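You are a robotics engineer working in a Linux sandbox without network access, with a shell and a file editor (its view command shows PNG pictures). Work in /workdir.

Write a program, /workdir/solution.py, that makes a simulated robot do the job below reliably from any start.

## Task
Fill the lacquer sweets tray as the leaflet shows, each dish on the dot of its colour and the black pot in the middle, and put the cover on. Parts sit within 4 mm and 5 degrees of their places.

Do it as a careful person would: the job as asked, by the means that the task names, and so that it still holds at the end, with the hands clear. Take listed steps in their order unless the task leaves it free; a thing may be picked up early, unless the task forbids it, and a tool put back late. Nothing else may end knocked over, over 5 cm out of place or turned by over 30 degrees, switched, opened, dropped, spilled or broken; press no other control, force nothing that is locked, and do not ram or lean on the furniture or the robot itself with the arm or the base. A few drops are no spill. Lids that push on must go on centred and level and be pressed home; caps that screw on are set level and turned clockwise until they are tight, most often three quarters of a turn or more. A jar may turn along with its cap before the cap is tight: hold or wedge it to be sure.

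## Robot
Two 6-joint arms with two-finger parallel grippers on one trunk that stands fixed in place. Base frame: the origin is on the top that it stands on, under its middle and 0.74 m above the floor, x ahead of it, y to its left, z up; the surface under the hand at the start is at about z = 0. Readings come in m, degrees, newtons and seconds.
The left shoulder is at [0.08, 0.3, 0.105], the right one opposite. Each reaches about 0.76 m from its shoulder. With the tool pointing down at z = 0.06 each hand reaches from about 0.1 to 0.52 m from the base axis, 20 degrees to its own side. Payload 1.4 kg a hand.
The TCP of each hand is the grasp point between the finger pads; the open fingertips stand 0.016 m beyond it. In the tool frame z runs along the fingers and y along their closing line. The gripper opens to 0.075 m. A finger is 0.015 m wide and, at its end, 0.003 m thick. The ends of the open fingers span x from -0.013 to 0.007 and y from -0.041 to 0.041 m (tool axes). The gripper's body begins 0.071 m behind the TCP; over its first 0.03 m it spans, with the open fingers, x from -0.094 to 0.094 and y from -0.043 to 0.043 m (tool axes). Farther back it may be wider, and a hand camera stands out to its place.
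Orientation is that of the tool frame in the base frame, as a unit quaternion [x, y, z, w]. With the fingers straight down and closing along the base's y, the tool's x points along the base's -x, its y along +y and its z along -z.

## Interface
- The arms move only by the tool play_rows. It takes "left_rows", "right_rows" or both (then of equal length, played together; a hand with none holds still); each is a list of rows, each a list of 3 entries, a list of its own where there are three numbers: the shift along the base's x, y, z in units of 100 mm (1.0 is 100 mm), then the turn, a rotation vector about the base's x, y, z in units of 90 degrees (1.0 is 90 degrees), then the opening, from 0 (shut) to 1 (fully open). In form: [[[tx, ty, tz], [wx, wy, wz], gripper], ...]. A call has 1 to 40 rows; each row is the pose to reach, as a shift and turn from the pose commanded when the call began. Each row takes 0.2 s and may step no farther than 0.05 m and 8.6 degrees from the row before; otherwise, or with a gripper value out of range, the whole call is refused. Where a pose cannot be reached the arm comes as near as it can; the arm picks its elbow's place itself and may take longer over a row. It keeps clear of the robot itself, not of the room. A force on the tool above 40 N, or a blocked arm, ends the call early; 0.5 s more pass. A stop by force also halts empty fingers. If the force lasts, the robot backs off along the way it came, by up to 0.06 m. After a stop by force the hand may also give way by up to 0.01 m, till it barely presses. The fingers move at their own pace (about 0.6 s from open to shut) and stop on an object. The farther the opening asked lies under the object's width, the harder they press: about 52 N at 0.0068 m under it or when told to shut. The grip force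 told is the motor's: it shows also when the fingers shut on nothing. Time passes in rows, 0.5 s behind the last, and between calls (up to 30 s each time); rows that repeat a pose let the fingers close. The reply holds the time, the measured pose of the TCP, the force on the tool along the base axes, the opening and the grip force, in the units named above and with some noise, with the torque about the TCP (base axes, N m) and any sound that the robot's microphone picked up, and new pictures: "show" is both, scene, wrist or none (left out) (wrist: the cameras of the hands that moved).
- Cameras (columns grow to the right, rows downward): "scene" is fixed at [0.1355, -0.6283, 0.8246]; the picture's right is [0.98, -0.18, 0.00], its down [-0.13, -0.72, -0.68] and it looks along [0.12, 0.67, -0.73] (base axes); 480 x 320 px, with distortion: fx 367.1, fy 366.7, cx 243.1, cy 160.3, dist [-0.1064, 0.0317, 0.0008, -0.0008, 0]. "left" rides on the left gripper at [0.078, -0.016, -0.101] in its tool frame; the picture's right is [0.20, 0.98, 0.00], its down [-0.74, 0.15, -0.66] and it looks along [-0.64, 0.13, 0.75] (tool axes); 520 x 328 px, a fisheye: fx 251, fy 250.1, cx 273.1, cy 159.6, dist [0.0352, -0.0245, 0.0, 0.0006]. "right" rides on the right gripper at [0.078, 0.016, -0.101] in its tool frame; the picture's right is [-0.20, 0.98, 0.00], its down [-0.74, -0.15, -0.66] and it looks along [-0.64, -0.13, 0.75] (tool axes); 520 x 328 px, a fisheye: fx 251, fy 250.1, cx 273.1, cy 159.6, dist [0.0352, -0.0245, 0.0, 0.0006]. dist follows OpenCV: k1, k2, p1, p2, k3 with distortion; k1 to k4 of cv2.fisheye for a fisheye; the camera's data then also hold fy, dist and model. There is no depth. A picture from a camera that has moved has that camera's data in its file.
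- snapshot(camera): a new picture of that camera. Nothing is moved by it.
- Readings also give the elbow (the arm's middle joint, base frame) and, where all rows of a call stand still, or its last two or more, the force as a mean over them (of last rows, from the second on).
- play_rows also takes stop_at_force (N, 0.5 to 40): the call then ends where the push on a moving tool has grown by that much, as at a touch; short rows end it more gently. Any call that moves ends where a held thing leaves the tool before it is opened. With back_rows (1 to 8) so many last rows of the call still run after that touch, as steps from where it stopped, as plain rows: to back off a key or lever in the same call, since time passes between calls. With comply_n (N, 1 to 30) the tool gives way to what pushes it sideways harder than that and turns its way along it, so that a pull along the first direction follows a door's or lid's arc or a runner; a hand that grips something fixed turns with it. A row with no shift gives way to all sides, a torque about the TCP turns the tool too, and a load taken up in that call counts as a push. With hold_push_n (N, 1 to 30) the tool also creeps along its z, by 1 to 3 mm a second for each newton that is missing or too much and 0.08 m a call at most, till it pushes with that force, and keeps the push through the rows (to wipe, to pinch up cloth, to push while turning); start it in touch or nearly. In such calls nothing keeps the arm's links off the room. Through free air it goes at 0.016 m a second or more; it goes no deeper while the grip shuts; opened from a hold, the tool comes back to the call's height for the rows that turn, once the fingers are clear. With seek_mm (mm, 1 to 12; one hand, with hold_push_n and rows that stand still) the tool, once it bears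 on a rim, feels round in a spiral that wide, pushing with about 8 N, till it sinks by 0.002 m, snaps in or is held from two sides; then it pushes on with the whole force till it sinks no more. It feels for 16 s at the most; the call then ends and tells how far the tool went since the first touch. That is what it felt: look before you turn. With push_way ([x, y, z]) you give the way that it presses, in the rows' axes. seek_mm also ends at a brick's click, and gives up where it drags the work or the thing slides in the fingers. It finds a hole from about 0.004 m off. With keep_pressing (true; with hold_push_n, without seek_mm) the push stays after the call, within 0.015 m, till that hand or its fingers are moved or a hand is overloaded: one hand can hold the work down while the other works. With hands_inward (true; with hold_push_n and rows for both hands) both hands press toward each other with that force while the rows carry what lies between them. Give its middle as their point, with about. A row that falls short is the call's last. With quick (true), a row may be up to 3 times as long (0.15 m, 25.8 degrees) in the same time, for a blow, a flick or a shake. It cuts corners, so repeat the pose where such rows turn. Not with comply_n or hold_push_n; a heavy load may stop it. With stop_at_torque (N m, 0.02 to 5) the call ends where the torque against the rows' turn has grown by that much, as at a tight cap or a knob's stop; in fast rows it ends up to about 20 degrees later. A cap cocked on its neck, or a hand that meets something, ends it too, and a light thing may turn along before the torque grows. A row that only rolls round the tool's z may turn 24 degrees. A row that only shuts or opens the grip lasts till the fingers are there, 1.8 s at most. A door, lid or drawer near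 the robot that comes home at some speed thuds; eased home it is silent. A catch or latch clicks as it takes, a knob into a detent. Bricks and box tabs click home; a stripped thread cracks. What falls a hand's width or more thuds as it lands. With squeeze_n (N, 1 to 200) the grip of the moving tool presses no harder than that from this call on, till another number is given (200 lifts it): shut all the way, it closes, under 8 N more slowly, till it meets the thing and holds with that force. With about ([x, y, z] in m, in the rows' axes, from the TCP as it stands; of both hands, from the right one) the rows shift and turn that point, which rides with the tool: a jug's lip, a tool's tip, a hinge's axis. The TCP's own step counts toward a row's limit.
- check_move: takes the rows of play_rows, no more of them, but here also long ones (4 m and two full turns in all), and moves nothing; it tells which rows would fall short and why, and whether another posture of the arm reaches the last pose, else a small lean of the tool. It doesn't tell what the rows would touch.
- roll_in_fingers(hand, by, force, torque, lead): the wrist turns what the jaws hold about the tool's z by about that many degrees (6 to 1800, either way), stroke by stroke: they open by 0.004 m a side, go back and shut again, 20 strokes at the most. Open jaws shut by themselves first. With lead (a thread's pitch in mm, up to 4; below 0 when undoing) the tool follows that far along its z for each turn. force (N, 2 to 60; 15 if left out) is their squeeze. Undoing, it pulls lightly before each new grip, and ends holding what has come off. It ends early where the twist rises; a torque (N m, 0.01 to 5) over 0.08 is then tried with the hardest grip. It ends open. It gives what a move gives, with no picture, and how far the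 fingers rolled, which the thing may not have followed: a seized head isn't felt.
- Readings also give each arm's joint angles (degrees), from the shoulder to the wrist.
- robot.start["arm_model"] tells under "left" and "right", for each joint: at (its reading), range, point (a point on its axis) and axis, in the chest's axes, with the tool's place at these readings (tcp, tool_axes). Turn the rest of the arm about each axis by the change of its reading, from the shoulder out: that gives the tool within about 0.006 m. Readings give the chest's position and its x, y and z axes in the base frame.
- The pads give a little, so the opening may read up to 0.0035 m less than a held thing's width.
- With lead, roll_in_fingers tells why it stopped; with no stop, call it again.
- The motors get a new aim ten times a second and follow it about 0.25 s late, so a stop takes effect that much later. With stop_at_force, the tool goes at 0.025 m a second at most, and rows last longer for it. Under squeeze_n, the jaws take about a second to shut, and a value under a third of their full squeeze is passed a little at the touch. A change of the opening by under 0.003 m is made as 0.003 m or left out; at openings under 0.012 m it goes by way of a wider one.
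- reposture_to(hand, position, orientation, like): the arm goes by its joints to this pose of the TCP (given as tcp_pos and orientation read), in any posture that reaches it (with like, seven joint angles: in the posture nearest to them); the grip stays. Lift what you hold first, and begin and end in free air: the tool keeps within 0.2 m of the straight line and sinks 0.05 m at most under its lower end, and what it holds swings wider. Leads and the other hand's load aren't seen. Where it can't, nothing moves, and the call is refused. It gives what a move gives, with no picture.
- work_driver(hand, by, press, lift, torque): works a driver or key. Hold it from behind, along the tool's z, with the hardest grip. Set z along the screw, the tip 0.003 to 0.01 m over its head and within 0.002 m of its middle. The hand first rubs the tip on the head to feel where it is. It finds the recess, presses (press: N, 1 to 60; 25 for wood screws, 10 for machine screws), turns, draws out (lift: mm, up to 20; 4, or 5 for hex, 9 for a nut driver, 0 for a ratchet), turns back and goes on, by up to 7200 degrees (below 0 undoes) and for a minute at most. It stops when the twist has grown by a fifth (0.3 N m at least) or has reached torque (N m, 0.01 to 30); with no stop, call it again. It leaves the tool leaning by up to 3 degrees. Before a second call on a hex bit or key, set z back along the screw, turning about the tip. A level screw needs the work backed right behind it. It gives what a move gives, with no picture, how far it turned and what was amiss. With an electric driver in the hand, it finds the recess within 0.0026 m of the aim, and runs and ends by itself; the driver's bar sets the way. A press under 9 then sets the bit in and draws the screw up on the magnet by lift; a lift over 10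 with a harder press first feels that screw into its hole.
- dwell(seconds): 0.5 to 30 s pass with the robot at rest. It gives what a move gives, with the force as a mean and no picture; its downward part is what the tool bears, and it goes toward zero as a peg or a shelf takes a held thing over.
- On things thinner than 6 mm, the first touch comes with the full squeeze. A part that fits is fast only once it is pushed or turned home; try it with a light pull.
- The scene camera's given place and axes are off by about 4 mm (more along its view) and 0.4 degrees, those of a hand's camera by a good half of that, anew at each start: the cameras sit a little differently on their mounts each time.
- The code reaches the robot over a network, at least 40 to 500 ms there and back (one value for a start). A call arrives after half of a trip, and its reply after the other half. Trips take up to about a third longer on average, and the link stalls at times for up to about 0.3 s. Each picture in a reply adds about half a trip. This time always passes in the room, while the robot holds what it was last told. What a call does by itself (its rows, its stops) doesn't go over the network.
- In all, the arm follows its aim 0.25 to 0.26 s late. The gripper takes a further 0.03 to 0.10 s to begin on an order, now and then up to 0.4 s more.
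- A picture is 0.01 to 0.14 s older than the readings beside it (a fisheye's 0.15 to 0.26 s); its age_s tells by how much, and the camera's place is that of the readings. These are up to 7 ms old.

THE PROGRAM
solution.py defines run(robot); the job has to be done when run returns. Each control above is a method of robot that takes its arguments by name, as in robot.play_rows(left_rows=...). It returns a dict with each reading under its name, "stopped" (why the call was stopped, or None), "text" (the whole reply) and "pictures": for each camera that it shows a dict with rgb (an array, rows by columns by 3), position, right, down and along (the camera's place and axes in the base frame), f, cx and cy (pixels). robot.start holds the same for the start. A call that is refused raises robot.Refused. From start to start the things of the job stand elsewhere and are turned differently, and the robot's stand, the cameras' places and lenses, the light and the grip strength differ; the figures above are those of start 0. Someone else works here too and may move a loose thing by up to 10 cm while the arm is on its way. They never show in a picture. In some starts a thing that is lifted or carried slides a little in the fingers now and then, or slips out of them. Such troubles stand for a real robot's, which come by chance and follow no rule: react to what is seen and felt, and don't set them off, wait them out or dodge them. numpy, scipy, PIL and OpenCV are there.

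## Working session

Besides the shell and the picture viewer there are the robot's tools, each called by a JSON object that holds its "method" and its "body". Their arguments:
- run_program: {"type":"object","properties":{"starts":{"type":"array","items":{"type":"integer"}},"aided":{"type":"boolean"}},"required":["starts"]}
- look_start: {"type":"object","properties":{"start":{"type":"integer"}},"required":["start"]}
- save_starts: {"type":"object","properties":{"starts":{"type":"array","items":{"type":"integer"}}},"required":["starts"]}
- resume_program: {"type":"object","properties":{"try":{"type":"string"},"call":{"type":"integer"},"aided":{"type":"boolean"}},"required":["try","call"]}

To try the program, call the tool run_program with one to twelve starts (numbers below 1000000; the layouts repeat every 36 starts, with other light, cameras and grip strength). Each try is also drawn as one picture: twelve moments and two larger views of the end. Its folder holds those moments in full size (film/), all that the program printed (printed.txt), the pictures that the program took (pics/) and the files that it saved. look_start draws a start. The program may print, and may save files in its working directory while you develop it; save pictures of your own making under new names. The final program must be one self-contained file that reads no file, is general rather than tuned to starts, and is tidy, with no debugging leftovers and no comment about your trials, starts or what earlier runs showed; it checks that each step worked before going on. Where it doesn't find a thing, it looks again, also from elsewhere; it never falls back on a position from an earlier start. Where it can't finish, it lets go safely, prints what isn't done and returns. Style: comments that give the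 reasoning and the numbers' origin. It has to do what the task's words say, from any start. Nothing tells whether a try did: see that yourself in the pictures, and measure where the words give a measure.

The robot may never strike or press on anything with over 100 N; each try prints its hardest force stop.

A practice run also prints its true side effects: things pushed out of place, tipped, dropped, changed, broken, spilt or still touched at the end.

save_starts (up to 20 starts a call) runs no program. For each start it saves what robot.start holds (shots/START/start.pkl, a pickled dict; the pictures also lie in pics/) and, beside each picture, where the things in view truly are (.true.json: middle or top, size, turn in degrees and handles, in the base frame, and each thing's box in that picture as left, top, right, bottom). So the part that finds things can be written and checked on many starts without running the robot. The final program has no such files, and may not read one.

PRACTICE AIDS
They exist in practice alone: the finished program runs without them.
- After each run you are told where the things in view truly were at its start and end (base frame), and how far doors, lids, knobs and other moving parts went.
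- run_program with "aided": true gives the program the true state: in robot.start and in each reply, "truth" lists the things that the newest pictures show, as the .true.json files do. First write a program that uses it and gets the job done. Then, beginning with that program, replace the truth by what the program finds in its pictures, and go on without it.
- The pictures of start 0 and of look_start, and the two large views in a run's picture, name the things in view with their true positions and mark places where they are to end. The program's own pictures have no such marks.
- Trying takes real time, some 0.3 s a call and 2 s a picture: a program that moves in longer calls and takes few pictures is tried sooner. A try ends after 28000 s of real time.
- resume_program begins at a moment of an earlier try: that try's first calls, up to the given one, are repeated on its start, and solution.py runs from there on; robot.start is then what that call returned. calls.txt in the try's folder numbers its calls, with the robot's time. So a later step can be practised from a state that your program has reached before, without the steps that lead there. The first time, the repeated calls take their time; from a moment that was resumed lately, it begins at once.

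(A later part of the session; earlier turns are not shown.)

```bash
cd /workdir && cat parts/50_arm.py parts/60_world.py
```

```text
# ---------------------------------------------------------------- moving

FULL_OPENING = 0.075


class Setback(Exception):
    """A step did not go as planned; the job looks again and plans anew."""


def gap(A, B):
    """Distance and angle between two poses."""
    v = to_vector(inv(A) @ B)
    return np.linalg.norm(v[3:]), np.linalg.norm(v[:3])


def line(A, B):
    """Closely spaced poses along the straight way from A to B."""
    v = to_vector(inv(A) @ B)
    count = int(max(np.linalg.norm(v[3:]) / 0.008, np.linalg.norm(v[:3]) / (2 * DEG))) + 1
    return list(A @ to_pose(np.outer(np.arange(1, count + 1) / count, v)))


def skin(solid, step):
    """Points all over a solid's surface, for testing clearances."""
    hull, points = ConvexHull(solid.corners), [solid.corners]
    for a, b, c in solid.corners[hull.simplices]:
        for start, end in zip(*(np.linspace(a, d, 2 + int(np.ptp([a, b, c], axis=0).max() / step)) for d in (b, c))):
            points.append(np.linspace(start, end, 2 + int(np.linalg.norm(end - start) / step)))
    points = np.vstack(points)
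    return points[np.unique((points / step).round() + 0.0, axis=0, return_index=True)[1]]


# The gripper's body with its camera, and the wrist behind it (tool frame).
HOUSING = box((-0.094, 0.100), (-0.046, 0.046), (-0.115, -0.071))
BODY = np.vstack([skin(HOUSING, 0.02), skin(box((-0.085, -0.005), (-0.04, 0.04), (-0.27, -0.115)), 0.04)])
FINGER = skin(finger(0, 1), 0.008)


def finger_points(width):
    one = FINGER + [0, width / 2, 0]
    return np.vstack([one, one * [1, -1, 1]])


class Arm:
    """One arm, addressed in true poses: the estimated joint offsets are taken out of every command."""

    def __init__(self, robot, hand, estimate):
        self.robot, self.hand, self.estimate = robot, hand, estimate
        self.opening = FULL_OPENING
        self.held = None          # name of the part in the fingers
        self.grip = None          # the kind of grip that it is held by
        self.held_seen = None     # its pose in the camera's frame
        self.held_pattern = None  # the texture of its top when that pose was measured
        self.trim = np.zeros(6)   # what friction and load need on top of the command
        self.read(robot.start)
        self.command = read_pose(robot.start, hand)
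        self.adrift = True        # whether `command` is only a guess from the readings

    def read(self, reply):
        self.q = joints(self.hand, read_pose(reply, self.hand))
        self.width, self.posture = reply[self.hand + "_grip_width"], list(reply[self.hand + "_joint angles"])

    def anchor(self):
        """Rows count from the commanded pose, which is known exactly only after an absolute move."""
        if self.adrift:
            quaternion = Rotation.from_matrix(self.command[:3, :3]).as_quat()
            self.read(self.robot.reposture_to(hand=self.hand, position=self.command[:3, 3].tolist(),
                                              orientation=quaternion.tolist(), like=self.posture))
            self.adrift = False

    def has_dropped(self):
        """Jaws that have closed much farther than the pads can give have lost their part."""
        return self.held is not None and self.width < 0.7 * self.grip.width

    def tool(self):
        return self.estimate.tool(self.hand, self.q)

    def grasp(self):
        """The tool's pose in the frame of the part that it holds."""
        return inv(self.estimate.mount(self.hand) @ self.held_seen)

    def load(self):
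        """Points on the fingers and on what they hold (tool frame)."""
        points = finger_points(max(self.opening, self.width))
        if self.held is None:
            return points
        return np.vstack([points, apply(inv(self.grasp()), skin(SHAPES[self.held].solids[0], 0.02))])

    def slack(self, T):
        """How far the tightest joint stays inside its range at each of these poses, both as it
        is read and as it truly stands; with the arm stretched these differ by ten degrees or more."""
        q = np.array([self.estimate.readings(self.hand, T), joints(self.hand, T)])
        return np.minimum(q - LOWEST, HIGHEST - q).min(axis=(0, -1))

    def meets_itself(self, T):
        """Whether the robot would stop short of this pose to keep the gripper off either arm's column
        or the camera off the upper arm. The distances are those at which check_move objects."""
        other_foot = foot(self.hand)[:2] * [1, -1]
        if np.linalg.norm(apply(T, BODY)[:, :2] - other_foot, axis=1).min() < 0.08:
            return True
        camera, *jaws = apply(T, np.array([[0.087, -0.017 * SIDE[self.hand], -0.118],
                                           [-0.025, 0.017, -0.05], [-0.025, -0.017, -0.05]]))
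        if np.linalg.norm((camera - foot(self.hand))[:2]) > 0.3:
            return False
        off_arm = apply(inv(links(self.hand, joints(self.hand, T))[0]), camera[None])[0]
        return np.hypot(*off_arm[:2]) < 0.060 or min(np.hypot(*(p - foot(self.hand))[:2]) for p in jaws) < 0.122

    def raised(self, poses, floor):
        """The poses, lifted where needed to keep the fingers and their load above the floor."""
        poses = np.array(poses)
        poses[..., 2, 3] += np.maximum(floor - apply(poses, self.load())[..., 2].min(-1), 0)
        return poses

    def within_reach(self, poses):
        """The poses, with the fingers swung away from the arm's foot as little as it takes: that is
        how the wrist's short pitch range reaches high or far. No pose gets lower by it."""
        load, angles, out = self.load(), np.arange(46) * DEG, []
        for T in poses:
            bearing = joints(self.hand, T)[0]
            leaned = to_pose(np.outer(angles, [np.sin(bearing), -np.cos(bearing), 0, 0, 0, 0])) @ T
            lowest = (leaned[:, 2, :3] @ load.T).min(1)
            leaned[:, :3, 3] = T[:3, 3] + np.outer(np.maximum(lowest[0] - lowest, 0), UP)
            slack = self.slack(leaned)
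            if slack.max() < -2 * DEG:
                raise Setback("a pose is out of reach")
            out.append(leaned[np.minimum(slack, 0).argmax()])
        return np.array(out)

    def unfold(self):
        """Get out of a tight corner, joint by joint, to where the hand is high and free.
        The wrist comes last, so that the hand rises before it turns."""
        q, share = joints(self.hand, self.tool()), np.linspace(0, 1, 60)[1:, None]
        free = np.r_[q[0], np.array([0, 85, 75, 0, 0]) * DEG]
        self.play([forward(self.hand, step) for step in q + share ** [1, 1, 1, 1, 3, 3] * (free - q)])

    def move(self, goal, **options):
        """Go straight to a pose nearby."""
        return self.play(self.within_reach(line(self.tool(), goal)), **options)

    def aim(self, T):
        """The pose to command for a true pose."""
        return forward(self.hand, self.estimate.readings(self.hand, T) + self.trim)

    def rows(self, aims, opening):
        rows, turn = [], np.zeros(3)
        for T in aims:
            short = to_vector(T @ inv(self.command))[:3]
            turn = min(short, short - 2 * np.pi * unit(short), key=lambda v: np.linalg.norm(v - turn))
            rows.append([(10 * (T[:3, 3] - self.command[:3, 3])).tolist(), (turn / (90 * DEG)).tolist(),
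                         opening / FULL_OPENING])
        return {self.hand + "_rows": rows}

    def would_fall_short(self, way, opening):
        aims = [self.aim(way[i]) for i in np.linspace(0, len(way) - 1, 30).astype(int)]
        return any("fall short" in key for key in self.robot.check_move(**self.rows(aims, opening)))

    def play(self, poses, pace=0.03, pause=2, **options):
        """Follow closely spaced true poses at `pace` metres a row; tell why it stopped, if it did."""
        aims = [self.command]
        for T in poses:
            aims += line(aims[-1], self.aim(T))
        rows = [self.command]
        for aim, following in zip(aims[1:], aims[2:]):
            distance, angle = gap(rows[-1], following)
            if distance > pace or angle > min(8, 270 * pace) * DEG:
                rows.append(aim)
        rows = rows[1:] + [aims[-1]] * (1 + pause)
        for first in range(0, len(rows), 40):
            batch = rows[first:first + 40]
            reply = self.robot.play_rows(**self.rows(batch, self.opening), **options)
            self.read(reply)
            self.command = batch[-1]
            stopped = reply["stopped"] or next((key for key in reply if "out of reach" in key), "")
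            if stopped:  # the arm is then told to stay about where it is
                self.command, self.trim, self.adrift = read_pose(reply, self.hand), np.zeros(6), True
            if self.held is not None and "left the tool" in stopped or self.has_dropped():
                raise Setback("it slipped out of the fingers")
            if stopped:
                return stopped
        return None

    def settle(self, goal, tolerance, tries=3):
        """Friction leaves the arm a millimetre or two short: aim beyond until the readings agree."""
        goal = self.within_reach([goal])[0]
        for _ in range(tries):
            distance, angle = gap(self.tool(), goal)
            if distance < tolerance and angle < tolerance / 0.07:
                break
            error = self.estimate.readings(self.hand, goal) - self.q
            self.trim = np.clip(self.trim + 0.8 * error, -2 * DEG, 2 * DEG)
            self.play([goal], pause=1)

    def set_opening(self, width, **options):
        self.opening = min(width, FULL_OPENING)
        self.play([], pause=6 if width == 0 else 3, **options)

    def look(self):
        """A picture from the hand. A held part shows in it unchanged unless it has moved in the
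        fingers; then, and for a fresh grip, it is measured anew."""
        view = View(self.robot.snapshot(camera=self.hand)["pictures"][self.hand])
        view.hand, view.q = self.hand, joints(self.hand, view.read @ inv(self.estimate.mounts[self.hand]))
        self.q = view.q
        self.estimate.arrive(self.hand, view.q)
        view.pose = self.estimate.camera(self.hand, view.q)
        view.open[view.rays[..., 1] > 0.36] = 0  # the gripper's body
        view.classify()
        tool, fresh = inv(self.estimate.mount(self.hand)), self.held_pattern is None
        moved = self.held is not None and (fresh or not view.still_shows(self.held_pattern))
        if moved:
            fit = fit_in_hand(view, self.held, tool, self.width, self.held_seen, fresh)
            if fit.support > 0.3:
                self.held_seen = fit.pose
        for solid in Jaws(self.width).screens:
            view.open[view.mask(solid, tool, 4)] = 0
        if self.held is not None:
            shape = SHAPES[self.held]
            covered = np.any([view.mask(solid, self.held_seen, 2) for solid in shape.masks], axis=0)
            if moved:
                top = view.mask(prism(0.95 * shape.outline, shape.height - 0.001, shape.height), self.held_seen, 0)
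                self.held_pattern = view.texture() * view.open * covered * top
            view.carried = [(shape, self.held_seen)]
            view.open[covered] = 0
        return view


# ---------------------------------------------------------------- keeping track of the parts


def best_fit(fits):
    return max((fit for fit in fits if fit.merit() > 0.25), key=Fit.merit, default=None)


class World:
    """Where every part is, as the pictures tell it."""

    def __init__(self, estimate):
        self.estimate = estimate
        self.flat = set()    # parts that lie flat on the table, with their places in the estimate
        self.askew = {}      # poses of the parts that do not
        self.seated = set()  # parts that are in their places in the tray
        self.placed = None   # the part that was last let go in its place, unless taken up since
        self.last_seen = {}  # where the parts were that have gone missing
        self.fallen = set()  # parts that may have come to lie on or against something
        self.rng = np.random.default_rng(0)

    def pose(self, name):
        if name in self.seated:
            return self.pose("tray") @ seat(name) if "tray" in self.flat else None
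        return self.estimate.part(name) if name in self.flat else self.askew.get(name)

    def whereabouts(self, name):
        """Where a part is, or else where it was last."""
        return self.last_seen.get(name) if self.pose(name) is None else self.pose(name)

    def known(self):
        return [name for name in SHAPES if self.pose(name) is not None]

    def forget(self, name):
        self.flat.discard(name)
        self.askew.pop(name, None)
        self.seated.discard(name)

    def lose(self, name, T):
        self.forget(name)
        self.last_seen[name] = T

    def lay(self, name, T):
        self.forget(name)
        self.flat.add(name)
        self.estimate.put(name, T)

    def on_tray(self, T):
        return "tray" in self.flat and np.linalg.norm((T - self.pose("tray"))[:2, 3]) < 0.13

    def model(self, name):
        """The shape to search for and the group to fit. Seated parts move with the tray and hide
        most of it, so they join its group."""
        if name != "tray":
            return SHAPES[name], [(SHAPES[name], np.eye(4), 1.0)]
        shape = tray_shape(self.seated & set(DOTS))
        return shape, [(shape, np.eye(4), 1.0)] + [(SHAPES[part], seat(part), 0.3) for part in sorted(self.seated)]

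    def screens(self, view, name):
        """The other things, which may stand in front of a part."""
        skip = {name, *self.seated} if name == "tray" else {name}
        return view.carried + [(SHAPES[other], inv(view.pose) @ self.pose(other))
                               for other in self.known() if other not in skip]

    def fit(self, view, name, start, prior, sigma, twins=False):
        """Fit a part's edges from this start (camera frame); for a dish, from its twins as well."""
        shape, group = self.model(name)
        fits = []
        for twin in shape.twins if twins and name in DOTS else [np.eye(4)]:
            fits.append(fit_edges(view, group, start @ twin, prior @ twin, sigma, self.screens(view, name)))
            guises = [shape, RED_ON_RED] if name == "red" and self.on_tray(view.pose @ fits[-1].pose) else [shape]
            fits[-1].match = max(match(view, guise, fits[-1].pose[None])[0] for guise in guises)
        return max(fits, key=Fit.merit)

    def peer(self, view):
        """Look at the filled tray through the cover's window; tell whether it is where it should be.
        Glare spoils the colours and many of the edges, so only poses near the expected one are tried."""
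        T = inv(view.pose) @ self.pose("tray")
        starts = [T] + [T @ shift(*offset) for offset in hexagon(0.006)]
        fit = max((self.fit(view, "tray", start, start, spread(1, 2, 5, 3)) for start in starts),
                  key=lambda fit: fit.support)
        found = fit.support > 0.22 and fit.amount > 15 and self.estimate.observe("tray", view.hand, view.q, fit)
        view.pose = self.estimate.camera(view.hand, view.q)
        return found

    def track(self, view, name, expected):
        """Fit a part where it is expected; None if it is not there. Where glare has taken its
        colours, clear edges are enough."""
        T = inv(view.pose) @ expected
        sigma = spread(2, 6, 15, 6) if name in self.flat else spread(8, 8, 15, 10)
        fit = self.fit(view, name, T, T, sigma)
        if fit.support < 0.7:
            start = search(view, self.model(name)[0], [T], spread(0.7, 5, 8, 2), self.rng)[0]
            prior = T @ rot_z(yaw_of(inv(T) @ start))
            fit = max(fit, self.fit(view, name, start, prior, sigma, twins=True), key=Fit.merit)
        return fit if fit.amount > 15 and (fit.support > 0.45 and fit.match > 0.15 or fit.support > 0.7) else None

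    def in_seat(self, view, name):
        """Whether the picture shows a part in its place. On the floor between the ribs it is within
        2 mm of it; perched on a rib or the rim, it is higher or tilts by over 4 degrees. Most of it
        is hidden there, so a pose off the floor is believed only if it explains clearly more. A part
        that has dropped nearby has to show more clearly than one that was put there."""
        placed = name == self.placed
        if "tray" not in self.flat or not placed and gap(self.pose("tray") @ seat(name), self.whereabouts(name))[0] > 0.06:
            return False
        if name == "cover":
            self.peer(view)
        else:
            self.update(view, "tray")
        T = inv(view.pose) @ self.pose("tray") @ seat(name)
        fit, free = self.fit(view, name, T, T, spread(0.7, 3, 3, 0.8)), self.track(view, name, view.pose @ T)
        if free and free.support > 1.15 * fit.support + 0.02 and (inv(T) @ free.pose)[2, 3] > -0.003:
            fit = free
        elif fit.support < 0.4 or fit.amount < 15 or fit.support * fit.match < (0.03 if placed else 0.12):
            return False
        off = to_vector(inv(T) @ fit.pose @ nearest_turn(name, fit.pose, T))
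        return np.hypot(*off[3:5]) < 0.0035 and off[5] < 0.004 and np.abs(off[:3]).max() < 4 * DEG

    def taken(self, name, T, margin=0.01):
        """Whether another thing stands here; the sweets in one dish can look like another dish."""
        middle = T[:3, 3] * [1, 1, 0] + 0.003 * UP
        return any(SHAPES[other].solids[0].distance(apply(inv(self.pose(other)), middle[None]))[0] < margin
                   for other in self.known() if other not in (name, "leaflet", *self.seated))

    def candidates(self, view, name, fallen):
        """Blobs that may be a part. One that has fallen is near where it fell, even if moved since."""
        ignore = np.any([view.mask(solid, inv(view.pose), 4) for solid in FIXTURES], axis=0)
        if name not in ("tray", "cover"):
            for other in ["cover", "leaflet"] + ([] if fallen else ["tray"]):
                if self.pose(other) is not None:
                    ignore |= view.mask(SHAPES[other].solids[0], inv(view.pose) @ self.pose(other), 0)
        if fallen:
            ignore |= np.linalg.norm(view.ground(0.02) - self.whereabouts(name)[:2, 3], axis=-1) > 0.28
        return blobs(view, SHAPES[name], ignore)

    def seeds(self, view, points, radius, height):
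        """Level poses over a blob. It may be a whole part or only its rim, so try its middle as well."""
        seeds = np.zeros((500, 6))
        seeds[:, 2] = self.rng.uniform(-np.pi, np.pi, len(seeds))
        seeds[:, 3:5] = points[self.rng.integers(len(points), size=len(seeds))]
        seeds[::2, 3:5] = points.mean(0) + self.rng.normal(size=(len(seeds) // 2, 2)) * 0.3 * radius
        seeds[:, 5] = np.maximum(self.rng.uniform(-height / 2, height, len(seeds)), 0)
        return inv(view.pose) @ to_pose(seeds)

    def standing(self, view, name):
        """Fits of a part that stands on the table, anywhere in the picture."""
        shape = self.model(name)[0]
        for points in self.candidates(view, name, False):
            seeds = self.seeds(view, points, shape.radius, 0)
            T, score = search(view, shape, seeds, spread(0.7, 12, 200 * shape.radius, 3), self.rng)
            if score > 0.25 and not self.taken(name, view.pose @ T):
                prior = inv(view.pose) @ levelled(view.pose @ T)
                yield self.fit(view, name, T, prior, spread(2, 10, 30, 10), twins=True)

    def leaning(self, view, name):
        """Fits of a part that has fallen onto the tray or against something."""
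        leads = [(SHAPES[name], points) for points in self.candidates(view, name, True)]
        if name == "red" and "tray" in self.flat:
            off_tray = np.linalg.norm(view.ground(DISH_TOP) - self.pose("tray")[:2, 3], axis=-1) > 0.15
            leads += [(RED_ON_RED, points) for points in blobs(view, RED_ON_RED, off_tray)]
        for shape, points in leads:
            T, score = search(view, shape, self.seeds(view, points, shape.radius, 0.045), spread(10, 12, 10, 8), self.rng)
            if score > 0.25:
                yield self.fit(view, name, T, T, spread(15, 10, 20, 20), twins=True)

    def toppled(self, view, name):
        """Fits of a part that lies on a wall or on its lid: on the table, or else anyhow on something.
        A plain red wall could be seen into any part of the tray or the cover."""
        shape = SHAPES[name]
        rests = RIGHTING[name][:4] if name in DOTS else RIGHTING[name][-2:]
        for points, grip in itertools.product(self.candidates(view, name, True), rests):
            aloft = self.taken(name, shift(*points.mean(0)), 0.03)
            if aloft and name == "red":
                continue
            seeds = self.seeds(view, points, shape.radius, 0.045 * aloft)
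            scatter = spread(10, 12, 10, 8) if aloft else spread(0.7, 12, 10, 3)
            T, score = search(view, shape, seeds, scatter, self.rng, inv(grip.frame))
            if score > 0.35:
                prior = T if aloft else inv(view.pose) @ levelled(view.pose @ T @ grip.frame) @ inv(grip.frame)
                yield self.fit(view, name, T, prior, spread(10, 10, 15, 15) if aloft else spread(3, 3, 8, 8))

    def find(self, view, name):
        """The best fit of a part anywhere in the picture, or None. That it has toppled is believed
        only if this explains clearly more."""
        if name not in self.fallen:
            return best_fit(self.standing(view, name))
        best = best_fit([*self.standing(view, name), *self.leaning(view, name)])
        if name == "cover":
            return best
        lying = best_fit(self.toppled(view, name)) if best is None or best.merit() < 0.6 else None
        if lying is not None and (best is None or best.merit() < 0.85 * lying.merit()):
            best = lying
        if best is None or lid_outward(view, name, best):
            return best
        self.last_seen[name] = view.pose @ best.pose  # it needs a look from another side
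        return None

    def record(self, view, name, fit):
        """Enter a fit: as another look at a part, as its new place, or as a pose off the table."""
        T = view.pose @ fit.pose
        if name in self.fallen and self.taken(name, T):
            self.forget(name)
            self.askew[name] = T
        elif not (name in self.flat and self.estimate.observe(name, view.hand, view.q, fit)):
            self.lay(name, T)
            if not self.estimate.observe(name, view.hand, view.q, fit) and name != "tray":
                self.flat.discard(name)
                self.askew[name] = T
        view.pose = self.estimate.camera(view.hand, view.q)

    def in_sight(self, view, name):
        """The share of a part's outline that should show in this picture, if it is near enough."""
        T = inv(view.pose) @ self.pose(name)
        if np.linalg.norm(T[:3, 3]) > 0.45:
            return 0.0
        shape = SHAPES[name]
        return view.shows(apply(T, at_height(shape.outline, shape.height)), self.screens(view, name)).mean()

    def update(self, view, name):
        """Find a part in this picture, where it was or elsewhere; tell whether it was found."""
        if name in self.fallen and self.in_seat(view, name):
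            self.forget(name)
            self.seated.add(name)
            return True
        fit = self.track(view, name, self.pose(name)) if self.pose(name) is not None else None
        if fit is not None and name in self.fallen and name not in ("cover", self.placed):
            lid_outward(view, name, fit)
        fit = fit or self.find(view, name)
        if fit is not None:
            self.record(view, name, fit)
        return fit is not None

    def glance(self, view, skip):
        """Check on whatever else is in plain sight, since someone may have moved it."""
        for name in sorted(self.flat - set(skip)):
            if self.in_sight(view, name) > 0.7:
                self.update(view, name)

    def take_stock(self, views, names):
        """Find parts in a set of pictures. The best find says where a part is; the other finds
        that agree with it calibrate the arms."""
        finds = [(name, view, self.find(view, name)) for name in names for view in views]
        finds = sorted((find for find in finds if find[2]), key=lambda find: -find[2].merit())
        for name, view, fit in finds:
            T = view.pose @ fit.pose
            if self.pose(name) is None and name in self.fallen:
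                self.askew[name] = T
            elif self.pose(name) is None and not self.taken(name, T):
                self.lay(name, T)
            if name in self.flat and view.hand is not None:
                distance, angle = gap(T @ nearest_turn(name, T, self.pose(name)), self.pose(name))
                if distance < 0.06 and angle < 15 * DEG:
                    self.estimate.arrive(view.hand, view.q)
                    self.estimate.observe(name, view.hand, view.q, fit)
                    for other in views:
                        if other.hand is not None:
                            other.pose = self.estimate.camera(other.hand, other.q)

    def find_leaflet(self, views):
        """It only has to be kept clear of, so a coarse grid over the far side of the table will do."""
        grid = np.array([(0, 0, yaw * DEG, x, y, 0) for yaw in range(-114, -65, 6)
                         for x in np.arange(0.52, 0.74, 0.01) for y in np.arange(-0.4, 0.4, 0.02)])
        poses = to_pose(grid)
        scores = sum(match(view, SHAPES["leaflet"], inv(view.pose) @ poses) ** 2 for view in views)
        if scores.max() > 0.15:
            self.askew["leaflet"] = poses[scores.argmax()]
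```

```bash
cd /workdir && cat parts/70_plan.py
```

```text
# ---------------------------------------------------------------- planning

# The robot refuses to bring the fingers within about a centimetre of its bases, as check_move shows.
BASES = [box((x - 0.03, x + 0.03), (y - 0.10, y + 0.10), (0, 0.08)) for x, y, _ in map(foot, HANDS)]

EMPTY_FLOOR = 0.11  # empty fingers travel above the tallest loose thing, the cover's knob
SHAFT = 0.036       # the last of the way down lies between dishes, and has to be level
HOPELESS = 100.0    # the cost of a spot that is good only for getting rid of a part
RELAY_COST = 3.0    # setting a part down for a new grip counts as much as a grip tilted by 35 degrees


class Grip:
    """The ways to hold a part: tool poses in its frame, each with a cost that grows with its tilt.

    The fingers reach only `depth` below the top, so that they stay some millimetres above the
    tray's rim (for a dish), the dishes (for the pot) or the flange under the cover's knob.
    They come down the z axis of `frame`, and the part is set on the table in the pose `stance`."""

    def __init__(self, top, depth, width, opening, turns, easy_tilt=20, frame=np.eye(4), stance=np.eye(4)):
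        self.top, self.width, self.opening, self.frame, self.stance = top, width, opening, frame, stance
        self.release = width + 0.010
        pad, poses, costs = skin(finger(0, 1), 0.002), [], []
        for tilt in np.arange(-45, 46, 5) * DEG:
            points = apply(DOWN @ rot_y(tilt), pad)
            lowest = points[:, 2].min()
            touching = points[points[:, 2] < lowest + depth, 0]
            centred = shift(-(touching.min() + touching.max()) / 2, 0, top - depth - lowest)
            for turn in np.arange(turns) * 2 * np.pi / turns:
                poses.append(frame @ rot_z(turn) @ centred @ DOWN @ rot_y(tilt))
                costs.append((tilt / (easy_tilt * DEG)) ** 2)
        self.poses, self.costs = np.array(poses), np.array(costs)

    def clear_of(self, arm, T, tool, height):
        """A tool pose, drawn back till the fingers are this high over the top of the part at T."""
        base = T @ self.frame
        return base @ arm.raised(inv(base) @ tool, self.top + height)


def righting_grips(shape):
    """Grips for a part that lies on a wall or on its lid. It is put down on an edge, leaning 15
    degrees past its balance, and so sinks from its wall onto its bottom, or from its lid onto a wall."""
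    moments = cv2.moments(shape.outline.astype(np.float32) * 1000)
    centre = np.r_[np.array([moments["m10"], moments["m01"]]) / moments["m00"] / 1000, shape.height / 2]
    corners, walls = shape.solids[0].corners - centre, [normal for _, _, normal in sides(shape.outline)]
    for wall, under, onto, tilt in [(wall, wall, -UP, 90) for wall in walls] + [(walls[0], UP, walls[0], 180)]:
        axes = np.c_[np.cross(onto, under), -onto, -under]
        low, high = (corners @ axes).min(0), (corners @ axes).max(0)
        frame = shift(*centre + axes @ [0, (low[1] + high[1]) / 2, low[2]])
        frame[:3, :3] = axes
        lean = np.arctan2(-low[1], -low[2]) + 15 * DEG
        stance = to_pose(np.r_[np.cross(UP, wall) * (tilt * DEG - lean), 0, 0, 0])
        stance[:3, 3] = -stance[:3, :3] @ centre - (corners @ stance[2, :3]).min() * UP
        _, width, top = high - low
        yield Grip(top, 0.3 * top, width, FULL_OPENING, 2, frame=frame, stance=stance)


def corner_grip(bearing):
    """A pinch across a corner of a dish, for a relay when its parallel walls cannot be reached.
    It holds by friction alone, and worse the more the pads' edges hang over the dish's wide side:
    in an upright hand they do so by 10 degrees on the camera's side and by 47 on the other."""
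    grip = Grip(DISH_TOP, 0.014, 0.054, FULL_OPENING, 2, frame=rot_z(bearing) @ shift(0.020))
    across, _, forth = (inv(grip.frame) @ grip.poses)[:, 0, :3].T
    overhang = np.where(across < 0, 10, 47) + np.arcsin(forth) / DEG
    grip.costs += (np.maximum(overhang, 0) / 12) ** 2
    return grip


GRIPS = dict.fromkeys(DOTS, Grip(DISH_TOP, 0.017, 0.056, FULL_OPENING, 2))  # by its two parallel walls
GRIPS["pot"] = Grip(POT_TOP, 0.016, 0.050, 0.070, 6)
GRIPS["cover"] = Grip(KNOB_TOP, 0.018, 0.026, 0.050, 12, easy_tilt=12)  # a tilted hand sees less through it
RIGHTING = dict.fromkeys(DOTS, list(righting_grips(SHAPES["red"])))
RIGHTING.update(pot=list(righting_grips(SHAPES["pot"])), cover=[])
CORNER_GRIPS = [corner_grip(angle * DEG) for angle in (-90, 30, 150)]

# Where a true grip is not to be had, the hand may lean sideways (degrees) or stand beside the part
# (metres across the jaws), since closing jaws put that right; or it may grip off the part's middle.
DEVIATIONS = np.array([(lean, 0, 0) for lean in (0, -5, 5, -10, 10, -15, 15)]
                      + [(0, x, y) for x in (0, -0.007, 0.007) for y in (0, -0.006, 0.006) if x or y])


class Planner:
    """Chooses arms, grips, places to set a part down, and ways between them."""

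    def __init__(self, world, arms):
        self.world, self.arms = world, arms

    def clearance(self, points, skip):
        """The least distance of each set of points from the fixtures and the known things."""
        least = np.min([solid.distance(points).min(-1) for solid in FIXTURES], axis=0)
        for name in self.world.known():
            if name != skip:
                local = apply(inv(self.world.pose(name)), points)
                for solid in SHAPES[name].solids:
                    least = np.minimum(least, solid.distance(local).min(-1))
        return least

    def body_room(self, poses, skip):
        points = apply(poses, BODY)
        return np.minimum(self.clearance(points, skip), points[..., 2].min(-1))

    def strain(self, arm, poses, margin=2 * DEG):
        """A cost for coming near the joints' limits; infinite within the margin, and where
        the gripper's body would meet the table."""
        slack, height = arm.slack(poses), apply(poses, HOUSING.corners)[..., 2].min(-1)
        return np.where((slack < margin) | (height < 0.006), np.inf, 1.5 * ramp(slack, 10 * DEG, 0) ** 2)

    def crowding(self, arm, poses, opening, name, cost, margin=0.0015):
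        """Add to each finite cost one for the hand's coming near other things."""
        cost, possible = cost.copy(), np.isfinite(cost)
        if possible.any():
            fingers = self.clearance(apply(poses[possible], finger_points(opening)), name)
            room = np.minimum(fingers, self.body_room(poses[possible], name) / 4)
            blocked = (room < margin) | [arm.meets_itself(T) for T in poses[possible]]
            cost[possible] += np.where(blocked, np.inf, ramp(room, 0.005, 0))
            jaws = apply(poses[possible], finger_points(FULL_OPENING))
            for base in BASES:
                cost[possible] += 30 * ramp(base.distance(jaws).min(-1), 0.018, -0.012)
        return cost

    def seat_costs(self, arm, name, grasps, leeway=0):
        """The cost of seating a part, by grasp and by turn of the part. A plan keeps margins from
        the joints' limits and the neighbours; `leeway` gives them up once the part is in hand."""
        seats = self.world.whereabouts("tray") @ seat(name) @ SHAPES[name].symmetries
        poses, margin = seats @ grasps[:, None], (2 - leeway) * DEG
        cost = np.maximum(self.strain(arm, poses, margin), self.strain(arm, shift(z=SHAFT) @ poses, margin))
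        return self.crowding(arm, poses, GRIPS[name].release, name, cost, 0.0015 * (1 - leeway))

    def spots(self, name, grip):
        """The poses in which a part can be set on the table from this kind of grip, each with the cost
        of seating it from there. A toppled part that cannot be righted as it is held is only moved,
        as it lies, to where an upright hand reaches it."""
        shape, usual = SHAPES[name], GRIPS[name]
        places = np.array([(x, y, 0) for x in np.arange(0.17, 0.52, 0.025) for y in np.arange(-0.45, 0.46, 0.025)])
        circle = at_height(hexagon(shape.radius), 0.005)
        room = self.clearance(places[:, None] + np.vstack([circle, circle / 2]), name)
        yaws = np.arange(0, 360 / shape.turns, 20) * DEG
        free = room > 0.02
        spots = to_pose([(0, 0, yaw, *place) for place in places[free] for yaw in yaws] or np.zeros((0, 6)))
        onward = np.full(len(spots), HOPELESS)
        for arm in self.arms:
            costs = usual.costs + self.seat_costs(arm, name, usual.poses).min(1)
            for grasp, cost in zip(usual.poses[np.isfinite(costs)], costs[np.isfinite(costs)]):
                onward = np.minimum(onward, cost + self.strain(arm, spots @ grasp, 4 * DEG))
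        onward += np.repeat(ramp(room[free], 0.07, 0.02), len(yaws))
        spots, onward = (spots[:, None] @ shape.symmetries).reshape(-1, 4, 4), np.repeat(onward, shape.turns)
        if grip not in RIGHTING[name]:
            return spots, onward
        lying, upright = spots @ inv(grip.frame), grip.poses[grip.costs < 0.3]
        regrip = np.min([self.strain(arm, lying @ pose, 4 * DEG) for arm in self.arms for pose in upright], axis=0)
        return np.r_[spots @ grip.stance, lying], np.r_[onward, onward + 2 * RELAY_COST + np.minimum(regrip, HOPELESS)]

    def grip_for(self, name):
        """The kind of grip that comes at a part from above, however it lies."""
        T = self.world.pose(name)
        return max([GRIPS[name], *RIGHTING[name]], key=lambda grip: (T @ grip.frame)[2, 2] + 0.1 * (grip is GRIPS[name]))

    def picks(self, name, grip, tried, relay=None):
        """The ways to pick a part up, for seating it directly or for a relay by these spots: cost,
        arm, kind of grip, opening, the tool's pose (part's frame) and the grasp that results."""
        found, (lean, off_middle, aside) = [], DEVIATIONS.T
        grasps = grip.poses[:, None] @ np.array([shift(x) for x in off_middle])
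        picks = grasps @ np.array([shift(y=y) @ rot_x(angle * DEG) for angle, y in zip(lean, aside)])
        poses = self.world.pose(name) @ picks
        on_middle = name == "cover" or grip in CORNER_GRIPS
        awkward = (lean / 4) ** 2 + 4 * (aside != 0) + np.where(off_middle, np.inf if on_middle else 3, 0)
        for arm in self.arms:
            cost = grip.costs[:, None] + awkward + self.strain(arm, poses)
            for i in np.flatnonzero(np.isfinite(cost).any(1)):
                if relay is None:
                    cost[i] += self.seat_costs(arm, name, grip.poses[i:i + 1]).min()
                else:
                    spots, onward = relay
                    strain = self.strain(arm, spots @ grip.poses[i], 4 * DEG)
                    cost[i] += RELAY_COST + (strain + onward).min(initial=np.inf)
            for hand, failed in tried:  # try another way than one that has just failed
                alike = np.linalg.norm(to_vector(inv(failed) @ grip.poses)[:, :3], axis=1) < 8 * DEG
                cost[alike] += 2 * (hand == arm.hand)
            # A narrower opening fits between things, but leaves less room for error.
            for opening, risk in ((grip.opening, 0), (grip.release, np.where(aside, np.inf, 1 + (lean / 2) ** 2))):
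                total = self.crowding(arm, poses, opening, name, cost + risk)
                found += [(total[i, k], arm, grip, opening, picks[i, k], grasps[i, k])
                          for i, k in np.argwhere(np.isfinite(total))]
        return found

    def options(self, name, tried, last_resort):
        """The picks, best first, and no more than are worth checking. Relays take long to work out
        and are often not needed."""
        def ranked(picks):
            return sorted(picks, key=lambda option: option[0])

        grip = self.grip_for(name)
        direct = ranked(self.picks(name, grip, tried)) if grip is GRIPS[name] else []
        easy = sum(option[0] < RELAY_COST for option in direct)
        yield from direct[:easy][:20]
        spots, onward = self.spots(name, grip)
        relay = spots[onward < HOPELESS], onward[onward < HOPELESS]
        yield from ranked(direct[easy:] + self.picks(name, grip, tried, relay))[:50]
        if last_resort and grip is GRIPS["red"]:
            yield from ranked(sum((self.picks(name, corner, tried, relay) for corner in CORNER_GRIPS), []))[:20]

    def spots_for(self, arm):
        """Where to set down a part that cannot be seated as it is held: the best places first,
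        each clearly apart from those before it."""
        (spots, cost), grasp = self.spots(arm.held, arm.grip), arm.grasp()
        # A part that has swung far in the fingers has to come down on an edge.
        swings = grasp @ np.array([rot_y(angle * DEG) for angle in (0, 15, -15, 30, -30, 45, -45)]) @ inv(grasp)
        heights = apply(spots[-1:, None] @ swings @ grasp, HOUSING.corners)[..., 2].min((0, 2), initial=1)
        spots = spots @ swings[np.minimum(heights, 0.008).argmax()]
        spots[:, 2, 3] -= apply(spots, SHAPES[arm.held].solids[0].corners)[..., 2].min(-1)
        poses = spots @ grasp
        cost = cost + self.strain(arm, poses) + 3 * np.linalg.norm(spots[:, :3, 3] - arm.tool()[:3, 3], axis=1)
        for _ in range(8):  # crowding takes long to work out, so it is done batch by batch
            batch = np.argsort(cost)[:200]
            total = self.crowding(arm, poses[batch], arm.grip.opening, arm.held, cost[batch])
            cost[batch[np.isinf(total)]] = np.inf
            if np.isfinite(total).any():
                best = spots[batch[total.argmin()]]
                yield best
                cost[np.linalg.norm(spots[:, :3, 3] - best[:3, 3], axis=1) < 0.06] = np.inf

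    def floor(self, arm, poses):
        """How high a way has to keep. A load goes no higher than it must, but it allows for things
        near the way having been moved into it, and for missing things, which may be anywhere."""
        if arm.held is None:
            return EMPTY_FLOOR
        floor, reach = 0.055, SHAPES[arm.held].radius + 0.10
        for name in set(SHAPES) - {"leaflet", arm.held}:
            T = self.world.pose(name)
            for solid in SHAPES[name].solids:
                corners = apply(shift(z=FLOOR) if T is None else T, solid.corners)
                if T is None or np.linalg.norm(poses[:, None, :2, 3] - corners[:, :2], axis=-1).min() < reach:
                    floor = max(floor, corners[:, 2].max() + 0.018)
        return floor

    def way(self, arm, goal):
        """Up, across and down. The way across bends in or out where the leaflet or the mast is near.
        None if there is no clear way."""
        start = arm.tool()
        a, b = to_polar(arm.hand, start), to_polar(arm.hand, goal)
        steps = np.linspace(0, 1, 2 + int((np.abs(b - a) / [0.04, 0.015, 0.015, 0.06, 0.06, 0.06]).max()))
        best, most, ends = None, -np.inf, 0.0
        for bend in (0, -0.05, 0.05, -0.10, 0.10, -0.18):
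            across = np.array([from_polar(arm.hand, *(a + s * (b - a) + [0, bend * np.sin(np.pi * s), 0, 0, 0, 0]))
                               for s in steps])
            across = arm.raised(across, self.floor(arm, across))
            try:
                up, across, down = map(arm.within_reach, (line(start, across[0]), across, line(across[-1], goal)))
            except Setback:
                continue
            room = np.minimum(self.body_room(across, None), self.clearance(apply(across, arm.load()), None))
            if room.min() > most:
                best, most, ends = [*up, *across, *down], room.min(), min(room[0], room[-1])
                if most > min(0.015, ends) - 0.002:
                    break
        return best if most > min(0, ends - 0.002) else None
```

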